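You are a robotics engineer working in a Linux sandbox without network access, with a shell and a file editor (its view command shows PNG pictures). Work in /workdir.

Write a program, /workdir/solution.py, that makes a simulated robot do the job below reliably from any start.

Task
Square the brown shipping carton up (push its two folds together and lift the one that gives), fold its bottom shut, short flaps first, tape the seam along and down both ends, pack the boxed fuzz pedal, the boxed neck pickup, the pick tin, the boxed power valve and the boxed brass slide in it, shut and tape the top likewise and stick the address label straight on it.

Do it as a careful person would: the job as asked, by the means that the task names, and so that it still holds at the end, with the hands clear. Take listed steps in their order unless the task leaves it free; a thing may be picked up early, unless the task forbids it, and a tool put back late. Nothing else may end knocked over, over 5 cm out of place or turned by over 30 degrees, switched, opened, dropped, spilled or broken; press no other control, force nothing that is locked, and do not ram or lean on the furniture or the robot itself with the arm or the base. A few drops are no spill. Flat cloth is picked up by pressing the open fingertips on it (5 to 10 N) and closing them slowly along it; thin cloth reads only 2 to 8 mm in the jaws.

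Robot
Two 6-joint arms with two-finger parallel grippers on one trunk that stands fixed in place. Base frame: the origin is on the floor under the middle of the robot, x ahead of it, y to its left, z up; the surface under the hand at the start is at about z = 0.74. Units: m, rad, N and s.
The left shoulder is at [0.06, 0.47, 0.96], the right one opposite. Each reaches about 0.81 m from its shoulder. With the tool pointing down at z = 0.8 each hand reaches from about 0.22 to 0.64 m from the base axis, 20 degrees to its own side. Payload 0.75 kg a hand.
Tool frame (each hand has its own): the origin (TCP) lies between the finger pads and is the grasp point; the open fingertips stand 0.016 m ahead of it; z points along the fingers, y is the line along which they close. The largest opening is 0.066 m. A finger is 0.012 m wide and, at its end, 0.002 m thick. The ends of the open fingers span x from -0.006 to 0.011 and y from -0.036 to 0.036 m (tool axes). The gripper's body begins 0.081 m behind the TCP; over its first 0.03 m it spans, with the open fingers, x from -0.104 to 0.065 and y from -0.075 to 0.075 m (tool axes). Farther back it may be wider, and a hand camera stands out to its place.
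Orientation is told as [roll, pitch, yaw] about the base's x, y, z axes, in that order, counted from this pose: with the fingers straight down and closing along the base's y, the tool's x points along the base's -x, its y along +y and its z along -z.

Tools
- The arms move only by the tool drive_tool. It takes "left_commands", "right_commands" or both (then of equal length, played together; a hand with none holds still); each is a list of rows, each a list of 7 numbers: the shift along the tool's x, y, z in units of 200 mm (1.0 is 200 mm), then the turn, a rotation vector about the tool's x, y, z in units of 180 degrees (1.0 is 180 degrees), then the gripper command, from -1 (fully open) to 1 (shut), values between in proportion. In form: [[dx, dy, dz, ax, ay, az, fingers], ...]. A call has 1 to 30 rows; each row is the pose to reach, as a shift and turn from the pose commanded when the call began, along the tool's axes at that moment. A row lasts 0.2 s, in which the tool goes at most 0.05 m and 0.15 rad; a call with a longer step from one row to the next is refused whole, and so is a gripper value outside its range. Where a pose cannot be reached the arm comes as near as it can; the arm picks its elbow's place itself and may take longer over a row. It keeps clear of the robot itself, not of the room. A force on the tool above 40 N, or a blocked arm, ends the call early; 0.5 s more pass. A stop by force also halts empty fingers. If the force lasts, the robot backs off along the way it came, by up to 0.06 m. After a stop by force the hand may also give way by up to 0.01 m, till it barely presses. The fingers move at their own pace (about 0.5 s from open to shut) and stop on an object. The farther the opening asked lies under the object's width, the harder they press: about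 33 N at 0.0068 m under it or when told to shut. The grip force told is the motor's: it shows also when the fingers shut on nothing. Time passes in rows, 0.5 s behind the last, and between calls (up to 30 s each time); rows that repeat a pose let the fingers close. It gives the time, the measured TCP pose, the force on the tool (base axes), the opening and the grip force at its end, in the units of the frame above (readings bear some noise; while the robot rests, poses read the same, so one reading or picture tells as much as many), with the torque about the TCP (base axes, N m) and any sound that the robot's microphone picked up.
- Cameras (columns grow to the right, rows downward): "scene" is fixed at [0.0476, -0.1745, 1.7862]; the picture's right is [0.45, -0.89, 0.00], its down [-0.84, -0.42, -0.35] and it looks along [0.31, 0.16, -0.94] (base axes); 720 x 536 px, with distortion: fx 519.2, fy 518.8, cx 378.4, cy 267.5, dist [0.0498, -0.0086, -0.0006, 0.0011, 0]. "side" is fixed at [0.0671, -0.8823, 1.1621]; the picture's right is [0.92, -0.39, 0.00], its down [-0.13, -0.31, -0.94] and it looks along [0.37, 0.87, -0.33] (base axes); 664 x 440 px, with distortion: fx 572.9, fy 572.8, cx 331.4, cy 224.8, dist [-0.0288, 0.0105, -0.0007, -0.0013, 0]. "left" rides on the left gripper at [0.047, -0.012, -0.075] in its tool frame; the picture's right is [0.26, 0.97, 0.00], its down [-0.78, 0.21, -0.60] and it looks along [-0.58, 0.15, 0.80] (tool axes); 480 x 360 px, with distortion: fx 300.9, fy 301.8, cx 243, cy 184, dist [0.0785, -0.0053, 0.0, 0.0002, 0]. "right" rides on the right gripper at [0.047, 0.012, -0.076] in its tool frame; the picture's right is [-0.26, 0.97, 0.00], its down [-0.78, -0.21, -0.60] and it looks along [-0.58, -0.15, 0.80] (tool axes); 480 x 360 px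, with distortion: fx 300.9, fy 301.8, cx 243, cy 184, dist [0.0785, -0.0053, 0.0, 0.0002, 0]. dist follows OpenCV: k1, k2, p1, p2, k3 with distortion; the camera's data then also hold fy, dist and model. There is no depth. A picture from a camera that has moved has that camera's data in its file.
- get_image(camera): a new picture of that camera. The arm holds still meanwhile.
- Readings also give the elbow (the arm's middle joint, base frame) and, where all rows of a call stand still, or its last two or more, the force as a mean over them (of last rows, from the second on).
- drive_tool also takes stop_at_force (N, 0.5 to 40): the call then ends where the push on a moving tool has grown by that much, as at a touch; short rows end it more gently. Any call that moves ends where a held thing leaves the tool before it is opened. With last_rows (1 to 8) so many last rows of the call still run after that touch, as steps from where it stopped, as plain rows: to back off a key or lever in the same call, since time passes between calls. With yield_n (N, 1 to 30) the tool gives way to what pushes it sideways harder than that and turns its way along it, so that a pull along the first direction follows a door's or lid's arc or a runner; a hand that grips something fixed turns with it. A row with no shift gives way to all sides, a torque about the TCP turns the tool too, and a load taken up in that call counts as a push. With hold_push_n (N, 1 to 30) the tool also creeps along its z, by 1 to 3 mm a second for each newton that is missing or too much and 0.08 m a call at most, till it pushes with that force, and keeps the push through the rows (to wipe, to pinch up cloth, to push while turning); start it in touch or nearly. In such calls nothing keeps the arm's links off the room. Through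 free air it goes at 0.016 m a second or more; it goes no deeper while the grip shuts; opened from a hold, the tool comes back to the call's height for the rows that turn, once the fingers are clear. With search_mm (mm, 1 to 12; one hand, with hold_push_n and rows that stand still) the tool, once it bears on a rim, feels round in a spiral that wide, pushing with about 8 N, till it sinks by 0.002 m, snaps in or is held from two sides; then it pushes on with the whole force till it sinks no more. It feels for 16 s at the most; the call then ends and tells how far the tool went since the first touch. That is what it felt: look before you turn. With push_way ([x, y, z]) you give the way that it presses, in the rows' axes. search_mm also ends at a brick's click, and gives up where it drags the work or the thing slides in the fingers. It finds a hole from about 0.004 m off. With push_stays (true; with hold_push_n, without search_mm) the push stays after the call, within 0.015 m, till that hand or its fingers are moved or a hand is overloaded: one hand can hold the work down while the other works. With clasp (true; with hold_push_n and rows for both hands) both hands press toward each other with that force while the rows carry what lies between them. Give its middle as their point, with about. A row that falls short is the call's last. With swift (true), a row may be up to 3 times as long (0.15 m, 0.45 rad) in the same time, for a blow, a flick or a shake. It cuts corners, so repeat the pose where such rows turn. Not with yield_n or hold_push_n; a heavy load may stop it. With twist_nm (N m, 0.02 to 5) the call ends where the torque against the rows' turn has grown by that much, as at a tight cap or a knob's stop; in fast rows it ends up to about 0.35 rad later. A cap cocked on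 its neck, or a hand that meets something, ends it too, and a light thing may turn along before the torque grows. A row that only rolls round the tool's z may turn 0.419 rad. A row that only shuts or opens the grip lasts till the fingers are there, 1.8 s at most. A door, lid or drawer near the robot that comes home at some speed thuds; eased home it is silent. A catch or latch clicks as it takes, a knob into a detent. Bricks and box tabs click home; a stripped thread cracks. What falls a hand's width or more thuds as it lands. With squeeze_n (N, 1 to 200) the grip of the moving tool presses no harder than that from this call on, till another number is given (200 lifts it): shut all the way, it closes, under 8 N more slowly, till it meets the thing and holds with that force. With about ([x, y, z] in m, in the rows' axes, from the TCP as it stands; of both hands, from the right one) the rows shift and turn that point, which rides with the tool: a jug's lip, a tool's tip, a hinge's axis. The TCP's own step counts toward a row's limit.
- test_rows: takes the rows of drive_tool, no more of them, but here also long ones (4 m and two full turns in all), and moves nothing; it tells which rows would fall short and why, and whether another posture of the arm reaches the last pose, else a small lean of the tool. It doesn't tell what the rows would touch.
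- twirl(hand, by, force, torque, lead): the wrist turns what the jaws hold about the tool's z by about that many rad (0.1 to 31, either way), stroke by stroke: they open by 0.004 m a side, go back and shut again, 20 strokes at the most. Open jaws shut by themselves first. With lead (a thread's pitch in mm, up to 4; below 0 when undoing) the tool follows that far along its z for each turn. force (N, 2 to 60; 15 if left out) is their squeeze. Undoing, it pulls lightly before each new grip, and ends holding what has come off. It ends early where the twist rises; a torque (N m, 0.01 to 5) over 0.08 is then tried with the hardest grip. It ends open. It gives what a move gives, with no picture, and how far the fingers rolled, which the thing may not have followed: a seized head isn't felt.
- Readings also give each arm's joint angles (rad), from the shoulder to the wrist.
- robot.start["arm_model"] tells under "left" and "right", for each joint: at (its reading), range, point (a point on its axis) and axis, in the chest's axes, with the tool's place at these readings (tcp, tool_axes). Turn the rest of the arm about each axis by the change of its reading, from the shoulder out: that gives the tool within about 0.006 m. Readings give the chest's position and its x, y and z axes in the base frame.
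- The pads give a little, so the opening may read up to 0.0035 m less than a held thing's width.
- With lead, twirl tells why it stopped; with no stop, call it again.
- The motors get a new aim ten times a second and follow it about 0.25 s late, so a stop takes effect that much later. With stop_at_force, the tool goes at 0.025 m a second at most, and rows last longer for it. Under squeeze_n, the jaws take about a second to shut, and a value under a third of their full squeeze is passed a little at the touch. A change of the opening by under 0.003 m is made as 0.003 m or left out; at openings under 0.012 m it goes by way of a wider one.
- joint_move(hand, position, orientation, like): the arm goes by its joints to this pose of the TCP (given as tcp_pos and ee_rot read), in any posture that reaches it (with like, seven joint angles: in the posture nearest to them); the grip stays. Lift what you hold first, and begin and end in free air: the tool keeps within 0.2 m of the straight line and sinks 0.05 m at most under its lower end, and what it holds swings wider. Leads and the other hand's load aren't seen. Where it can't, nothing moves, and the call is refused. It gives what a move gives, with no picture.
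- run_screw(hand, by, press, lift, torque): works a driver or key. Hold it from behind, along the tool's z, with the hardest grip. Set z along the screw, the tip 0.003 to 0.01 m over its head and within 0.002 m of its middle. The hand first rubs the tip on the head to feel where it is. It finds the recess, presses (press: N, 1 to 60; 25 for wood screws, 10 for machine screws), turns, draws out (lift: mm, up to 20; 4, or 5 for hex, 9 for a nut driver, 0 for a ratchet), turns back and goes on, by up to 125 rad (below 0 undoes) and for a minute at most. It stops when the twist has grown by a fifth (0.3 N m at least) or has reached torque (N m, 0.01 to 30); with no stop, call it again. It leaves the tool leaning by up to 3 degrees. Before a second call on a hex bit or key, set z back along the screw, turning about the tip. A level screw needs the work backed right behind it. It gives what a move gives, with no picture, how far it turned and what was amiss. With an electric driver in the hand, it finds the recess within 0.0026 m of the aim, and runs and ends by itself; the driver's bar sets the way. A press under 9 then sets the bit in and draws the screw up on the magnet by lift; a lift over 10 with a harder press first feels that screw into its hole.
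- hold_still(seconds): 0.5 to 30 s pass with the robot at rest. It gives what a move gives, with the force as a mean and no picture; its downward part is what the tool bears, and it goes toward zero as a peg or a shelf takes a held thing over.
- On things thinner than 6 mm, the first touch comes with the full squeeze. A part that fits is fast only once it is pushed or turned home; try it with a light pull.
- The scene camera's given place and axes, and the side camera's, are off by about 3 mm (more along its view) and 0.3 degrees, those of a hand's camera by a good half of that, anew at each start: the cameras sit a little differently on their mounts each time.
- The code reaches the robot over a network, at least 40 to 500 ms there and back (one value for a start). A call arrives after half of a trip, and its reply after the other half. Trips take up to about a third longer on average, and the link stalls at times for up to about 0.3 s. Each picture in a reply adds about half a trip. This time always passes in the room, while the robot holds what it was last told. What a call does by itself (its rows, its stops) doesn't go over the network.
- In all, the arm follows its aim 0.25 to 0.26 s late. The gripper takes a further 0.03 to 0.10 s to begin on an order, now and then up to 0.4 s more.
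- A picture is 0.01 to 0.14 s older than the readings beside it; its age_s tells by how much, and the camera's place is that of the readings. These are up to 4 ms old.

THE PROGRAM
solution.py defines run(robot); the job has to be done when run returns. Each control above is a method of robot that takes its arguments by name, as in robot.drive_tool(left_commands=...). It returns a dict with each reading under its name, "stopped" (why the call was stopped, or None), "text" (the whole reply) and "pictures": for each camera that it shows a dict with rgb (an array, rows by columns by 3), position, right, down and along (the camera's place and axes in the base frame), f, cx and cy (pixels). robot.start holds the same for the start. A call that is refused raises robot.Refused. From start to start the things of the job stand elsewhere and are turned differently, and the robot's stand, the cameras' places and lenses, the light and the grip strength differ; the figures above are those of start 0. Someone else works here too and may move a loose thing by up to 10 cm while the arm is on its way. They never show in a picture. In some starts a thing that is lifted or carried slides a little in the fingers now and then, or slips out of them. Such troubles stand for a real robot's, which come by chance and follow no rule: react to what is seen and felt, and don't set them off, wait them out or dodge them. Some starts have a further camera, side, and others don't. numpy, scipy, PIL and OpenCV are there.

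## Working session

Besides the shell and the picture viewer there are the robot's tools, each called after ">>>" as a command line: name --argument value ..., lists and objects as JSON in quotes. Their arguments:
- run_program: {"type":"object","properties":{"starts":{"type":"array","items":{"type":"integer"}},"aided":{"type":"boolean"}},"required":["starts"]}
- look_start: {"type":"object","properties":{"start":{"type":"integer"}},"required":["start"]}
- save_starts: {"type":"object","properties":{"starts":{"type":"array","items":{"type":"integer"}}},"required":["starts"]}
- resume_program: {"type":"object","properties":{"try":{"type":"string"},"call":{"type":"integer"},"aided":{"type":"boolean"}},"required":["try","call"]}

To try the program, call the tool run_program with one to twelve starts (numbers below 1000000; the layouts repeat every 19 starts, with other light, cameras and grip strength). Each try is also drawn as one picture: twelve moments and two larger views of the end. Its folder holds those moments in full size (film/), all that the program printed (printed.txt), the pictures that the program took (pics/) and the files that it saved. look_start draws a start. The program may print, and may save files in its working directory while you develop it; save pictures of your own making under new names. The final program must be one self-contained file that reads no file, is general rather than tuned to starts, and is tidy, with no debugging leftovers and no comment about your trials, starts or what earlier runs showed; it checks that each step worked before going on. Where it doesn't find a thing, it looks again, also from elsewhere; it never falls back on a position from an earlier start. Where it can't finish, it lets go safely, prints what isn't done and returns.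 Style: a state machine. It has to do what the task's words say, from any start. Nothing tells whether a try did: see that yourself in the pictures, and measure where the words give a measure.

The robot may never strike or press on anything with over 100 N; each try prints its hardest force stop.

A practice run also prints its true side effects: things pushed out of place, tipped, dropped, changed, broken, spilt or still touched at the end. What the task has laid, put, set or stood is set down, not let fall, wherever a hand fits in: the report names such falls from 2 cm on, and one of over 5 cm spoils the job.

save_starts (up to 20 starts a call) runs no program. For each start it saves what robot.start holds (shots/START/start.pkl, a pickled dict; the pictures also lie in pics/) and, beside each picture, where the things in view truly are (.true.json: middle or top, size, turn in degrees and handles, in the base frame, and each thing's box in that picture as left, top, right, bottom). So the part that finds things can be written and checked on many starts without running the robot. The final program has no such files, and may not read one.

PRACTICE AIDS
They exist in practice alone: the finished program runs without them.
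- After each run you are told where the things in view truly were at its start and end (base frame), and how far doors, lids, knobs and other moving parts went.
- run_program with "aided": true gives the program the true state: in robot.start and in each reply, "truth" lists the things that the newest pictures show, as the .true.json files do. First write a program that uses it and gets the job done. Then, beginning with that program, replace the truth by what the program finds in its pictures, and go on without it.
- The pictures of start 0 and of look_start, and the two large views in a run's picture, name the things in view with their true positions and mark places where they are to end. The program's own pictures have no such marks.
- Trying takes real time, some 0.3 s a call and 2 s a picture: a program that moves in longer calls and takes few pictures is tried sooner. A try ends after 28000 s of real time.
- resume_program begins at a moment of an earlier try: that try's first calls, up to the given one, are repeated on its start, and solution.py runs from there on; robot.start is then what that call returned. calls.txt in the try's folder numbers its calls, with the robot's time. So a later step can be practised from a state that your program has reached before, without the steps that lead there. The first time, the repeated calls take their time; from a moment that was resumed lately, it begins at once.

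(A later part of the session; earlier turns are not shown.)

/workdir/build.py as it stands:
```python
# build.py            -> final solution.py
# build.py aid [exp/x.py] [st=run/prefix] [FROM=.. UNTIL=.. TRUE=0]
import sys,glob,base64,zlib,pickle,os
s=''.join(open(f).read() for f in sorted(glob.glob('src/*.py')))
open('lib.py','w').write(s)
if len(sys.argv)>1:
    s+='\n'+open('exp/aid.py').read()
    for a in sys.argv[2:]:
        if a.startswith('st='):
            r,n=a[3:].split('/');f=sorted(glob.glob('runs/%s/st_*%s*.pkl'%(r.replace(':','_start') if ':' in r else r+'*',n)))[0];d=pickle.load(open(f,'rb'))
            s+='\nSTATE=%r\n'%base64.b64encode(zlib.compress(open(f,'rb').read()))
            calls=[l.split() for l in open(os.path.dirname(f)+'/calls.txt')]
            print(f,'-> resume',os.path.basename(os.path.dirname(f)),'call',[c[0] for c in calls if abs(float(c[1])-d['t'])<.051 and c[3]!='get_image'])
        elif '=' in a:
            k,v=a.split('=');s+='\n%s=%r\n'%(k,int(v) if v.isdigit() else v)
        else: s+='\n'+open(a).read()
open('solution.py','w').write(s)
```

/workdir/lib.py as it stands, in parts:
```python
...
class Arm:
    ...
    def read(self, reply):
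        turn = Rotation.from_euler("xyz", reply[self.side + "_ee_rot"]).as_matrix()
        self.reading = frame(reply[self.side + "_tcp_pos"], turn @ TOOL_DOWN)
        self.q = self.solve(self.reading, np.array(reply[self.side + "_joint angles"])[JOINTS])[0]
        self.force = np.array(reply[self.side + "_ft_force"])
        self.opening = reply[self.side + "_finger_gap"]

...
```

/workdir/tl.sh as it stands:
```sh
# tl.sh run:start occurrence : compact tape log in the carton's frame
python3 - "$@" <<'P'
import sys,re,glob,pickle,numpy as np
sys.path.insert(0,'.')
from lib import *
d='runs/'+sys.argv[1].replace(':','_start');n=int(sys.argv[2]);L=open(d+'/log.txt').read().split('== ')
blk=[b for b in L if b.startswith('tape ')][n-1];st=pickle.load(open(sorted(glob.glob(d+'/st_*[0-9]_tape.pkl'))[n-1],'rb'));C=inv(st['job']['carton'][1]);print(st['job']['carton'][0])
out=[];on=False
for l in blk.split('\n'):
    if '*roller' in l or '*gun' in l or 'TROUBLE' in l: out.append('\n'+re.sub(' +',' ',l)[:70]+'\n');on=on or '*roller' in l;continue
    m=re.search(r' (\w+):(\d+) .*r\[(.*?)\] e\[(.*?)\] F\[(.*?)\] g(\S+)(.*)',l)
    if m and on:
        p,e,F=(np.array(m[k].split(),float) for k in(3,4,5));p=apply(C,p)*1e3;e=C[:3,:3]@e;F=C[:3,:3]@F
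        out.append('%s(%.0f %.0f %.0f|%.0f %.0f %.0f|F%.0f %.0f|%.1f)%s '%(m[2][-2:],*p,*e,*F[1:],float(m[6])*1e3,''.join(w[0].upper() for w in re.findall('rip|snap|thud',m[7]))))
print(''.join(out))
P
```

View /workdir/v/b.png

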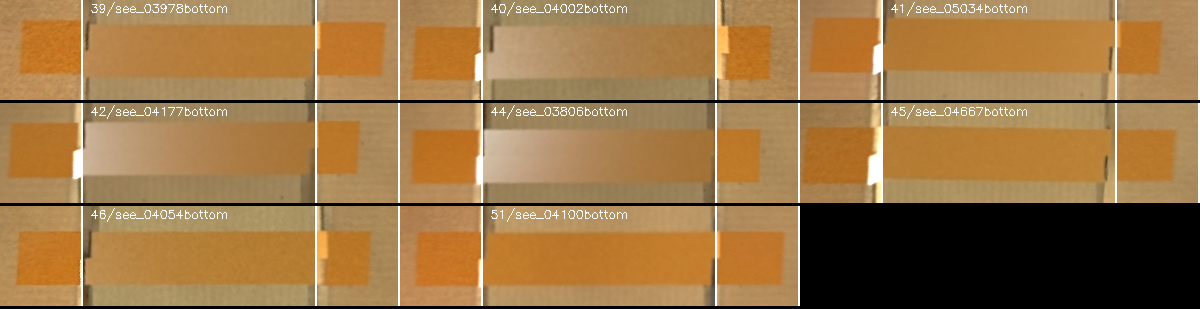

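```bash
cd /workdir; cat dry.py | head -70; cat rl.sh; python3 build.py aid st=099:44/_tape UNTIL="return_gun recover" VERB=roller; ls runs/099_start44/st_*tape*
```

```text
# dry.py [starts...] : run solution.py (aid build) against an ideal kinematic robot and report clearances
import pickle,sys,io,contextlib,traceback,os,collections
import numpy as np
from scipy.spatial.transform import Rotation
os.environ['DRY']='1';src=open('solution.py').read().replace('trail = rubbing *','trail = 0 *');LAY=pickle.load(open('layouts.pkl','rb'));os.chdir('v')
LIM=float(os.environ.get('LIM',.006))
def boxpts(x,y,z,n=(3,3,2)): return np.array(np.meshgrid(*[np.linspace(*r,k) for r,k in zip((x,y,z),n)])).reshape(3,-1).T
def hand(g):
    P={}
    P['finger']=np.array([(sx*w,s*(g/2+t*k),-b) for b,w,t in((-.016,.006,.002),(-.003,.0095,.006),(.01,.013,.01),(.035,.021,.02),(.05,.025,.023),(.078,.025,.023)) for s in(1,-1) for sx in(1,0,-1) for k in(0,1)])
    P['rail']=boxpts((-.017,.017),(-.075,.075),(-.1,-.078),(2,11,2))
    P['d405']=boxpts((-.115,-.05),(-.03,.03),(-.135,-.095),(4,3,2));P['cam']=boxpts((.045,.065),(-.025,.025),(-.095,-.072),(2,3,2))
    P['wrist']=boxpts((-.035,.035),(-.035,.035),(-.23,-.1),(2,2,5));return P
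def sdbox(p,c,h):
    d=np.abs(p-c)-h;return np.linalg.norm(np.maximum(d,0),axis=1)+np.minimum(d.max(1),0)
def sdcyl(p,c,r,h):
    d=np.c_[np.linalg.norm(p[:,:2]-c[:2],axis=1)-r,np.abs(p[:,2]-c[2])-h];return np.linalg.norm(np.maximum(d,0),axis=1)+np.minimum(d.max(1),0)
A=np.array;SEEN=set()
def one(start):
    ns={};exec(compile(src,'solution.py','exec'),ns);F=ns['flat_frame'];ap=ns['apply'];inv=ns['inv'];DEG=ns['DEG']
    st=pickle.load(open('../shots/%s/start.pkl'%start,'rb'));L=LAY[int(start)]
    T=A(L['order tray']['centre'][:2]) if 'order tray' in L else A(L['address label']['centre'][:2])+(.068,.722)
    g=L.get('red tape gun');G=F(*g['centre'][:2],.769,g['yaw']*DEG) if g else F(T[0]+.01,T[1]-.57,.769,4*DEG)
    goods={n:F(T[0]+x,T[1]+y,.744+ns['GOODS'][n][2],w*DEG) for n,x,y,w in(('pedal',.085,.035,-88),('pickup',.002,.04,-93),('tin',-.08,.05,-85),('valve',.065,-.063,1),('slide',-.065,-.052,-4))}
    card=F(T[0]+.2775,T[1]-.295,.74,-14.4*DEG)@ns['frame'](axes=ns['rot'](A([0,27.5*DEG,0])))
    gunpts=np.r_[[(.038+.054*np.cos(a),.011+.054*np.sin(a),z) for a in np.arange(0,6.28,.4) for z in(-.028,.028)],[(.1415+.011*np.cos(a),-.049+.011*np.sin(a),z) for a in np.arange(0,6.28,.8) for z in(-.026,.026)],boxpts((-.153,-.025),(-.029,-.007),(-.012,.012),(5,2,2))]
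    def gunsd(p):
        p=ap(inv(G),p);return np.minimum.reduce([sdcyl(p,A([.038,.011,0]),.054,.029),sdcyl(p,A([.1415,-.049,0]),.012,.028),sdbox(p,A([-.089,-.018,0]),A([.064,.011,.012])),sdbox(p,A([.06,-.025,0]),A([.075,.02,.029]))])
    obst={'table':lambda p:sdbox(p,A([T[0]+.31,0,.64]),A([.5,2,.1])),'platform':lambda p:sdbox(p,A([-.12,0,.745]),A([.3,.8,.1])),'tray':lambda p:sdbox(p,A([*T,.746]),A([.135,.11,.006])),
          'feeder':lambda p:sdbox(p,A([T[0]-.03,T[1]-.722,.777]),A([.059,.06,.0375])),'card':lambda p:sdbox(ap(inv(card),p),A([.01,0,.15]),A([.01,.212,.15]))}
    worst={}
    class Dry:
        def __init__(s,b): s.last=None
        def station(s,*a): return F(*T,.74,0),G
        def carton(s,e,possible):
            c=L.get('brown shipping carton');last=s.last;s.last=e
            if last is None and c and not ns.get('STATE'): return ns['Carton']('tube',F(*c['centre'][:2],.74,(c['yaw']+90)*DEG)@ns['frame']((0,-.07,0)),2)
            if os.environ.get('RACK') and last:
                if e.stance=='bottom' and last.stance=='tube': return e._replace(rack=78,pose=e.pose@F(.01,0,0,.2))
                if e.stance=='tube' and e.rack>70 and last.rack<10: return e._replace(rack=50,pose=e.pose@F(.0,0.03,0,.1))
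                if e.flaps[0]==46 and not getattr(s,e.stance,0): setattr(s,e.stance,1);return e._replace(flaps=(24,0,50) if e.stance=='bottom' else (-30,50,88))
            return e
        def gun(s,*a): return G
        def good(s,n,*a): return ns['Good'](goods[n],ns['GOODS'][n])
        good_close_by=good
        def held_label(s,g): return g
        def roller(s,*a): return 0
        def label(s,*a): return F(T[0]-.068,T[1]-.722,.815,0)
        def check_unmoved(s,*a): return True
        tape_on=label_on=check_unmoved
    ns['TrueSight']=Dry;ns['calibrate']=lambda b,v:0;ns['STIFFNESS']*=1000
    class Fake:
        Refused=ValueError
        def __init__(s):
            s.arms={k:ns['Arm'](st,k) for k in ns['SIDES']};s.t=0;s.g={k:.066 for k in s.arms};s.calls=0;s.state=''
            if ns.get('STATE'):
                import zlib,base64;d=pickle.loads(zlib.decompress(base64.b64decode(ns['STATE'])))['arms']
                for k,a in s.arms.items(): a.q=d[k]['q'];s.g[k]=d[k]['opening'];a.offset=d[k]['offset']
            s.start={**st,**s.reply()}
        def reply(s):
            r={'stopped':None,'time_s':round(s.t,1),'text':'','heard':'rip snap'}
            for k,a in s.arms.items():
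                P=a.forward(a.q);r[k+'_tcp_pos']=P[:3,3];r[k+'_ee_rot']=Rotation.from_matrix(P[:3,:3]@np.diag([-1.,1,-1])).as_euler('xyz')
                r[k+'_joint angles']=np.insert(a.q,2,0);r[k+'_ft_force']=np.zeros(3);r[k+'_finger_gap']=s.g[k];r[k+'_grasp_force']=0;r[k+'_ft_torque']=np.zeros(3)
            return r
        def note(s,key,d):
            fr=[x for x in traceback.extract_stack() if x.filename=='solution.py' and x.name not in('f','play','line','both','swing','settle','fingers','move','roll','lay','lower','press','hover','call')][-1]
            key=(s.state+('T' if s.job.carton and s.job.carton.stance=='top' else ''),)+key
            if d<worst.get(key,(9,))[0]: worst[key]=(d,fr.lineno)
        def check(s):
grep "^   R\|TROUBLE\|heldgun" runs/${1/:/_start}/log.txt | sed -e 's/  */ /g' -e 's/\. / /g' -e 's/\.\]/]/g' -e 's/\[ /[/g' -e 's/ R //' -e 's/ roller//' -e 's/ est//' -e 's/ miss//'
runs/099_start44/st_01978_turn_to_tape.pkl -> resume 099_start44 call ['127']
runs/099_start44/st_01978_turn_to_tape.pkl
runs/099_start44/st_02211_tape.pkl
runs/099_start44/st_07097_turn_to_tape.pkl
runs/099_start44/st_07333_tape.pkl
```

```bash
cd /workdir; sed -n 70,120p dry.py; python3 build.py aid st=099:44/02211_tape UNTIL="return_gun recover" VERB=roller
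```

```text
        def check(s):
            job=s.job;H={k:{n:ap(a.forward(a.q+a.offset),p) for n,p in hand(s.g[k]).items()} for k,a in s.arms.items()};O=dict(obst)
            held=job.right.weight>3
            if held: H['right']['gun']=ap(s.arms['right'].forward(s.arms['right'].q+s.arms['right'].offset)@inv(ns['GUN_GRIP']),gunpts)
            else: O['gun']=gunsd
            for n in job.to_pack: O[n]=lambda p,n=n:sdbox(ap(inv(goods[n]),p),A([0,0,-ns['GOODS'][n][2]/2]),A(ns['GOODS'][n])/2)
            if job.carton is not None and job.carton.pose[2,3]>.8 and s.state in('fold','tape','take_label','stick_label','press_label'):
                C=job.carton.pose;O['carton']=lambda p:sdbox(ap(inv(C),p),A([0,0,-.1]),A([.074,.104,.1]))
            if s.state in('take_good','stow_good') and job.carton is not None:
                for j,(pose,o,h) in enumerate(ns['carton_shape'](job.carton)): O['wall%d'%j]=lambda p,pose=pose,o=o,h=h:sdbox(ap(inv(pose),p),A([0,0,0]),A([*o[0],h]))+.003
            for k in H:
                for n,p in H[k].items():
                    for o,sd in O.items():
                        if n=='finger' and(o in('table','carton') or o=='gun' and s.state in('tape','return_gun') or s.state in('take_good','stow_good') and o in('tray',*job.to_pack[:1])): continue
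                        d=sd(p).min()
                        if d<LIM-.009*(n=='gun' and o=='table')-.004*(o=='carton')-.005*(o=='carton' and n=='gun')-.004*(o=='tray' and n=='finger'): s.note((k[0],n,o),d)
            a,b=(np.vstack(list(H[k].values())) for k in H)
            if np.linalg.norm(a.mean(0)-b.mean(0))<.4:
                d=np.linalg.norm(a[:,None]-b[None],axis=2).min()
                if d<LIM+.012: s.note(('hands',),d-.012)
        def drive_tool(s,left_commands=None,right_commands=None,**o):
            s.calls+=1;P={k:a.forward(a.q) for k,a in s.arms.items()};rows={k:r for k,r in(('left',left_commands),('right',right_commands)) if r};n=len(list(rows.values())[0])
            for i in range(n):
                for k in rows:
                    a=s.arms[k];r=rows[k][i];q,e=a.solve(P[k]@ns['frame'](A(r[:3])*.2,ns['rot'](A(r[3:6])*np.pi)),a.q);j=abs(q-a.q).max();a.q=q;s.g[k]=(1-r[6])*.033
                    if s.state in('take_good','stow_good') and k=='left' and r[6]==1: s.g[k]=ns['GOODS'][s.job.to_pack[0]][1]
                    if k=='right' and s.state in('tape','return_gun') and r[6]==1: s.g[k]=.022
                    if abs(q[4])<.3 and not any(x.name=='swing' for x in traceback.extract_stack()): s.note((k[0],'q4'),abs(q[4])/DEG/1e3)
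                    sl=a.slack(q+a.offset)
                    if sl<.02 and s.state!='survey': s.note((k[0],'slack',str((q/DEG).round().astype(int)[2:]) if 0 else ''),sl)
                s.check()
            s.t+=n*.2+.7;return s.reply()
        def get_image(s,camera): s.sz=0;return {'pictures':{camera:st['pictures'].get(camera,st['pictures']['scene'])},'truth':[]}
        def test_rows(s,**k): return {'text':''}
        def hold_still(s,seconds): return s.reply()
    f=Fake()
    try:
        with contextlib.redirect_stdout(io.StringIO()): ns['run'](f)
        print('start',start,T,'dry ok: %.0f s, %d calls'%(f.t,f.calls))
    except Exception:
        print('start',start,T,f.state,''.join([l for l in traceback.format_exc().splitlines(True) if '^^' not in l and '~~' not in l][-7:]),{k:(a.q*57.3).round() for k,a in f.arms.items()})
    by=collections.defaultdict(list)
    for k,(d,l) in worst.items(): by[k[0]].append('%s %.0f@%d'%('-'.join(k[1:]),d*1e3,l));SEEN.add(l)
    for k,v in by.items(): print('   ',k,'; '.join(v))
for s in sys.argv[1:] or['11']: one(s)
if os.environ.get('SRC','1')=='1':
    for l in sorted(SEEN): print(l,src.split('\n')[l-1].strip()[:90])
runs/099_start44/st_02211_tape.pkl -> resume 099_start44 call ['140']
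```

>>> resume_program --try "099_start44" --call 140 --aided true

```text
start 44: the program ran to its end; ended at 339 s after 117 calls; force stops 0; side effects: mo gun is still touched; picture: runs/101_start44/film.png
truly, at the start (base frame, m): boxed fuzz pedal middle [0.415, 0.407, 0.768], turned -88.0 degrees; brown shipping carton inside top [0.303, 0.139, 0.813], turned -116.0 degrees; boxed neck pickup middle [0.332, 0.412, 0.759], turned -93.0 degrees; pick tin middle [0.25, 0.422, 0.754], turned -85.0 degrees; boxed power valve middle [0.395, 0.309, 0.762], turned 1.0 degrees; boxed brass slide middle [0.265, 0.32, 0.759], turned -4.0 degrees; address label middle [0.262, -0.35, 0.815], turned -90.0 degrees; brown shipping carton back wall middle [0.282, -0.006, 0.751], turned to 178.0 degrees (shut 90.0, open 0.0); order tray middle [0.33, 0.372, 0.746], turned -90.0 degrees; patch plug middle [0.448, 0.516, 0.75], turned -90.0 degrees; brown shipping carton right wall middle [0.268, -0.034, 0.744], turned to 2.0 degrees (shut 90.0, open 0.0); brown shipping carton back bottom flap middle [0.204, 0.031, 0.751], turned to 0.0 degrees (shut 90.0, open 0.0); brown shipping carton back top flap middle [0.359, -0.044, 0.751], turned to 0.0 degrees (shut 90.0, open 0.0); patch plug middle [0.448, 0.556, 0.75], turned -90.0 degrees; brown shipping carton right top flap middle [0.343, -0.07, 0.744], turned to -0.0 degrees (shut 90.0, open 0.0); patch plug middle [0.448, 0.588, 0.75], turned -90.0 degrees
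truly, at the end (base frame, m): brown shipping carton middle [0.352, -0.067, 0.861], turned -23.0 degrees; boxed fuzz pedal middle [0.415, 0.407, 0.768], turned -88.0 degrees; brown shipping carton inside top [0.38, -0.001, 0.906], turned -23.0 degrees; boxed neck pickup middle [0.332, 0.412, 0.759], turned -93.0 degrees; pick tin middle [0.25, 0.422, 0.754], turned -85.0 degrees; boxed power valve middle [0.395, 0.309, 0.762], turned 1.0 degrees; boxed brass slide middle [0.265, 0.32, 0.759], turned -4.0 degrees; address label middle [0.262, -0.35, 0.815], turned -90.0 degrees; red tape gun middle [0.212, 0.066, 1.133], turned -5.0 degrees; brown shipping carton back bottom flap middle [0.397, 0.031, 0.912], turned to 90.3 degrees (shut 90.0, open 0.0); brown shipping carton back wall middle [0.412, 0.064, 0.861], turned to 91.4 degrees (shut 90.0, open 0.0); brown shipping carton left bottom flap middle [0.321, 0.024, 0.908], turned to 90.0 degrees (shut 90.0, open 0.0); brown shipping carton right bottom flap middle [0.443, -0.027, 0.908], turned to 90.0 degrees (shut 90.0, open 0.0); brown shipping carton front bottom flap middle [0.366, -0.034, 0.912], turned to 90.3 degrees (shut 90.0, open 0.0); brown shipping carton left wall middle [0.288, 0.039, 0.861], turned to 88.6 degrees (shut 90.0, open 0.0); brown shipping carton back top flap middle [0.411, 0.063, 0.775], turned to 1.4 degrees (shut 90.0, open 0.0)
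truly, parts that move: brown shipping carton back wall turns from 90 (shut) to 0 (open) degrees: 178 at the start, 45 to 178 on the way, 91.4 at the end; brown shipping carton right wall turns from 90 (shut) to 0 (open) degrees: 2 at the start, 2 to 135 on the way, 88.6 at the end; brown shipping carton back bottom flap turns from 90 (shut) to 0 (open) degrees: 0 at the start, 0 to 90.3 on the way, 90.3 at the end; brown shipping carton back top flap turns from 90 (shut) to 0 (open) degrees: 0 at the start, -0.9 to 4.4 on the way, 1.4 at the end; brown shipping carton right top flap turns from 90 (shut) to 0 (open) degrees: -0 at the start, -0 to -0 on the way, -0 at the end; brown shipping carton left bottom flap turns from 90 (shut) to 0 (open) degrees: 0 at the start, 0 to 102.7 on the way, 90 at the end; brown shipping carton front bottom flap turns from 90 (shut) to 0 (open) degrees: 0 at the start, 0 to 90.3 on the way, 90.3 at the end; brown shipping carton left wall turns from 90 (shut) to 0 (open) degrees: 2 at the start, 2 to 135 on the way, 88.6 at the end
```

```bash
cd /workdir; bash rl.sh 101:44; grep "\*roller" runs/101_start44/log.txt
```

```text
[-85 38] f0.0 [0 0] [0 -6] [9 -78 31] p88 g21.8 
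[-85 34] f0.0 [0 0] [-1 -0] [-35 -80 30] p87 g21.8 
[-85 14] f3.0 [0 0] [-2 3] [-38 -82 14] p87 g21.8 
[-85 14] f3.0 [3 -0] [-0 -0] [-42 -80 14] p87 g21.8 
[-135 28] f0.0 [3 -0] [-1 -0] [-39 -131 28] p91 g21.8 
[-135 -43] f0.0 [3 -0] [0 0] [6 -129 -41] p93 g21.8 
[-115 -43] f6.1 [3 -0] [15 1] [16 -113 -47] p91 g22.7 
[-115 -43] f6.1 [2 4] [15 3] [15 -113 -48] p86 g23.8 rip
[-115 -43] f6.1 [2 6] [13 3] [15 -111 -48] p83 g25.2 
[-115 -43] f6.1 [3 2] [9 3] [13 -111 -49] p80 g25.8 
[-115 -23] f6.1 [2 4] [7 0] [12 -112 -31] p75 g26.6 rip
[-115 -23] f6.1 [2 2] [5 2] [11 -112 -30] p74 g27.2 
[-115 -23] f6.1 [2 -0] [4 2] [11 -111 -28] p73 g27.7 
[-115 -23] f6.1 [2 -2] [3 3] [10 -111 -28] p72 g28.0 
[-115 -4] f6.1 [2 -3] [1 -1] [8 -112 -12] p68 g28.0 rip
[-122 34] f0.0 [2 -2] [-0 -3] [14 -121 21] p80 g21.6 
[-94 34] f0.0 [2 -1] [2 -1] [14 -90 23] p77 g21.6 
[-94 14] f6.1 [2 -1] [6 10] [9 -88 14] p77 g21.6 rip
[-94 14] f6.1 [10 -3] [7 2] [5 -88 14] p77 g21.6 
[-94 14] f6.1 [12 -4] [7 -0] [5 -88 14] p77 g21.6 
[-73 14] f6.1 [12 -3] [5 0] [3 -69 14] p77 g21.6 rip
[-52 14] f6.1 [12 -4] [5 -0] [1 -48 14] p77 g21.6 rip
[-31 14] f6.1 [12 -3] [5 0] [2 -27 14] p77 g21.6 rip
[-10 14] f6.1 [12 -3] [6 0] [0 -6 14] p77 g21.6 rip
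[11 14] f6.1 [12 -4] [5 -0] [2 16 15] p76 g21.6 rip
[31 14] f6.1 [12 -3] [5 -0] [1 37 14] p74 g21.6 rip
[52 14] f6.1 [12 -3] [5 -0] [-2 57 14] p71 g21.6 rip
[72 14] f6.1 [12 -3] [5 -0] [1 76 14] p69 g21.6 rip
[92 14] f6.1 [12 -3] [5 -0] [1 96 15] p66 g21.6 rip
[130 26] f0.0 [11 -3] [-0 3] [-0 132 28] p39 g21.6 
[130 -6] f0.0 [11 -3] [-1 3] [9 133 -3] p31 g21.6 
[115 -6] f6.1 [11 -3] [-15 -2] [10 121 -31] p39 g23.5 
[115 -6] f6.1 [8 -5] [-16 -3] [9 122 -29] p45 g25.2 
[115 -6] f6.1 [4 -8] [-12 -4] [9 120 -20] p48 g26.9 
[115 -6] f6.1 [3 -8] [-9 -6] [11 120 -9] p52 g27.7 rip
[115 -26] f6.1 [-1 -10] [-4 -1] [11 120 -19] p54 g28.3 rip
[115 -26] f6.1 [-1 -10] [-1 -7] [12 118 -19] p54 g28.3 
[115 -45] f6.1 [-2 -11] [1 3] [13 120 -32] p56 g28.6 rip, snap
[150 100] f0.0 [1 -9] [-2 -3] [10 184 69] p70 g25.5 
[150 100] f0.0 [1 -9] [-2 -2] [9 184 71] p70 g25.5 
  *roller 1 q 0.30 0.52
  *roller 12 q 0.30 0.44
```

```bash
cd /workdir; bash tl.sh 099:40 2 | cut -c1-2600; echo; bash tl.sh 099:40 3 | cut -c1-1800;  python3 - <<'E'
import re
L=[l.split() for l in open('/workdir/runs/100_start53/calls.txt')]
print(open('/workdir/runs/100_start53/printed.txt').read()[:100])
t=[(int(l[0]),float(l[1]),l[3][0]) for l in L]
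print(' '.join('%d:%.0f%s'%x for x in t if 775<x[1]<900))
E
```

```text
top

 *gun [ 0.413 -0.34 0.765] -5 e[ 1 2 -4 -2] q 0.54 0.56

 *roller 1 q 0.28 0.54
06(-23 -105 221|1 -3 -3|F-2 -5|21.8) 07(-24 -106 201|-1 -3 -3|F0 0|21.8) 07(-24 -106 201|-1 -3 0|F1 2|21.8) 08(-23 -170 214|0 -4 0|F5 -3|21.8) 09(24 -173 143|3 -1 1|F3 -2|21.8) 09(23 -174 145|2 -1 3|F0 -3|21.8) 09(22 -173 140|0 -1 -2|F-2 -7|21.8) 92(25 -147 138|4 6 -4|F-7 -7|23.0) 92(23 -132 139|1 4 -3|F-7 -7|24.2) 92(23 -120 139|2 3 -4|F-7 -7|25.4) 92(22 -109 139|0 0 -3|F-9 -9|26.1) 92(20 -100 145|-1 0 -6|F-10 -8|27.3) 92(20 -92 147|-2 -2 -4|F-10 -9|28.5) 92(19 -89 148|-3 -7 -3|F-11 -9|28.9) 92(19 -88 148|-3 -9 -3|F-11 -8|28.9) 92(26 -88 144|-4 -10 5|F-6 1|28.9) 92(11 -85 150|-3 -7 2|F-11 -7|29.6) 92(18 -84 153|-4 -8 -2|F-10 -9|29.6) 92(17 -73 161|-4 -7 -2|F-10 -8|29.6) 92(17 -72 167|-5 -8 -2|F-9 -9|29.6) 92(26 -71 162|-4 -8 5|F-6 -3|29.6) 92(13 -68 165|-1 -5 0|F-10 -8|30.4) 92(11 -69 166|-2 -8 1|F-13 -7|30.4) 92(18 -69 172|-4 -9 -1|F-10 -8|30.4) 
TROUBLE the tape does not take [('tape', 1611), ('lay', 1600)]


top

 *gun [ 0.397 -0.301 0.766] 1 e[ 1 1 -3 -2] q 0.53 0.54

 *roller 5 q 0.28 0.51
06(-27 -104 224|-1 -0 0|F-4 -6|21.8) 07(-30 -103 203|-3 -0 -1|F0 1|21.8) 08(-31 -166 220|-4 -1 4|F3 -3|21.8) 09(17 -170 146|-0 3 3|F4 -2|21.8) 09(18 -174 144|-0 -1 1|F3 0|21.8) 09(19 -174 145|0 -1 1|F0 -2|21.8) 09(19 -171 143|0 1 0|F-1 -5|21.8) 92(23 -146 139|5 7 -4|F-7 -8|23.0) 92(20 -132 143|2 5 -1|F-9 -6|24.2) 92(20 -119 143|1 3 -1|F-8 -7|25.4) 92(19 -110 144|0 -1 -1|F-9 -7|26.1) 92(18 -100 149|0 0 -3|F-9 -8|26.9) 92(17 -94 149|-1 -4 -3|F-9 -7|28.1) 92(17 -89 150|-1 -7 -3|F-11 -9|28.5) 92(16 -89 150|-2 -8 -3|F-10 -8|28.9) 92(25 -88 146|-1 -9 5|F-5 1|28.9) 92(9 -84 150|-1 -6 1|F-11 -7|29.6)R 92(7 -83 150|-2 -10 1|F-12 -7|29.6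) 92(11 -74 164|-3 -9 -2|F-9 -9|29.6)R 92(12 -64 180|-2 -10 -2|F-13 -8|29.6)R 12(16 -130 222|1 -0 -3|F-5 -6|21.8) 71(15 -80 220|1 3 -5|F-2 -6|21.8) 71(13 -84 223|-0 -1 -1|F0 -6|21.8) 71(13 -84 225|-1 -0 0|F0 -6|21.8) 
 *roller 17 q 0.30 0.44
92(-5 -88 203|-1 -5 -1|F-2 0|22.2)R 92(-7 -72 191|-3 -14 -12|F-7 -6|23.4)R 92(-8 -59 184|-5 -15 -8|F-4 -2|24.2) 92(-9 -52 177|-6 -16 -8|F-5 -1|25.0) 92(-7 -45 171|-4 -19 -6|F-7 -1|25.7) 92(-8 -24 165|-5 -27 -7|F-10 -7|27.7) 92(-8 -11 161|-5 -37 -4|F-10 1|29.3) 92(-10 2 157|-7 -42 -5|F-13 -2|32.0) 92(-11 21 151|-7 -53 -7|F-16 -2|36.7) 92(-13 20 150|-10 -115 -2|F-4 0|34.7) 
TROUBLE stopped in row 6 (right hand): the arm was blocked; the comman

tape: stopped in row 5 (right hand): the force on the tool passed its limit at 53 N (the readings ar
512:776d 513:777d 514:783d 515:783g 516:784g 517:784g 518:789d 519:789g 520:791d 521:792d 522:792d 523:794d 524:801d 525:802d 526:802g 527:802g 528:805d 529:806d 530:807d 531:809d 532:811d 533:813d 534:815d 535:816d 536:820d 537:826d 538:828d 539:828g 540:829g 541:829g 542:834d 543:834g 544:836d 545:837d 546:838d 547:840d 548:846d 549:847d 550:847g 551:848g 552:850d 553:851d 554:852d 555:853d 556:855d 557:859d 558:862d 559:864d 560:866d 561:867d 562:868d 563:868d 564:868g 565:871d 566:872d 567:873d 568:874d 569:875d 570:876d 571:877d 572:878d 573:879d 574:880d 575:881d 576:882d 577:884d 578:884d 579:886d 580:886d 581:888d 582:888d 583:890d 584:890d 585:892d 586:894d 587:894d 588:895d 589:896d 590:896g 591:898d 592:899d
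```

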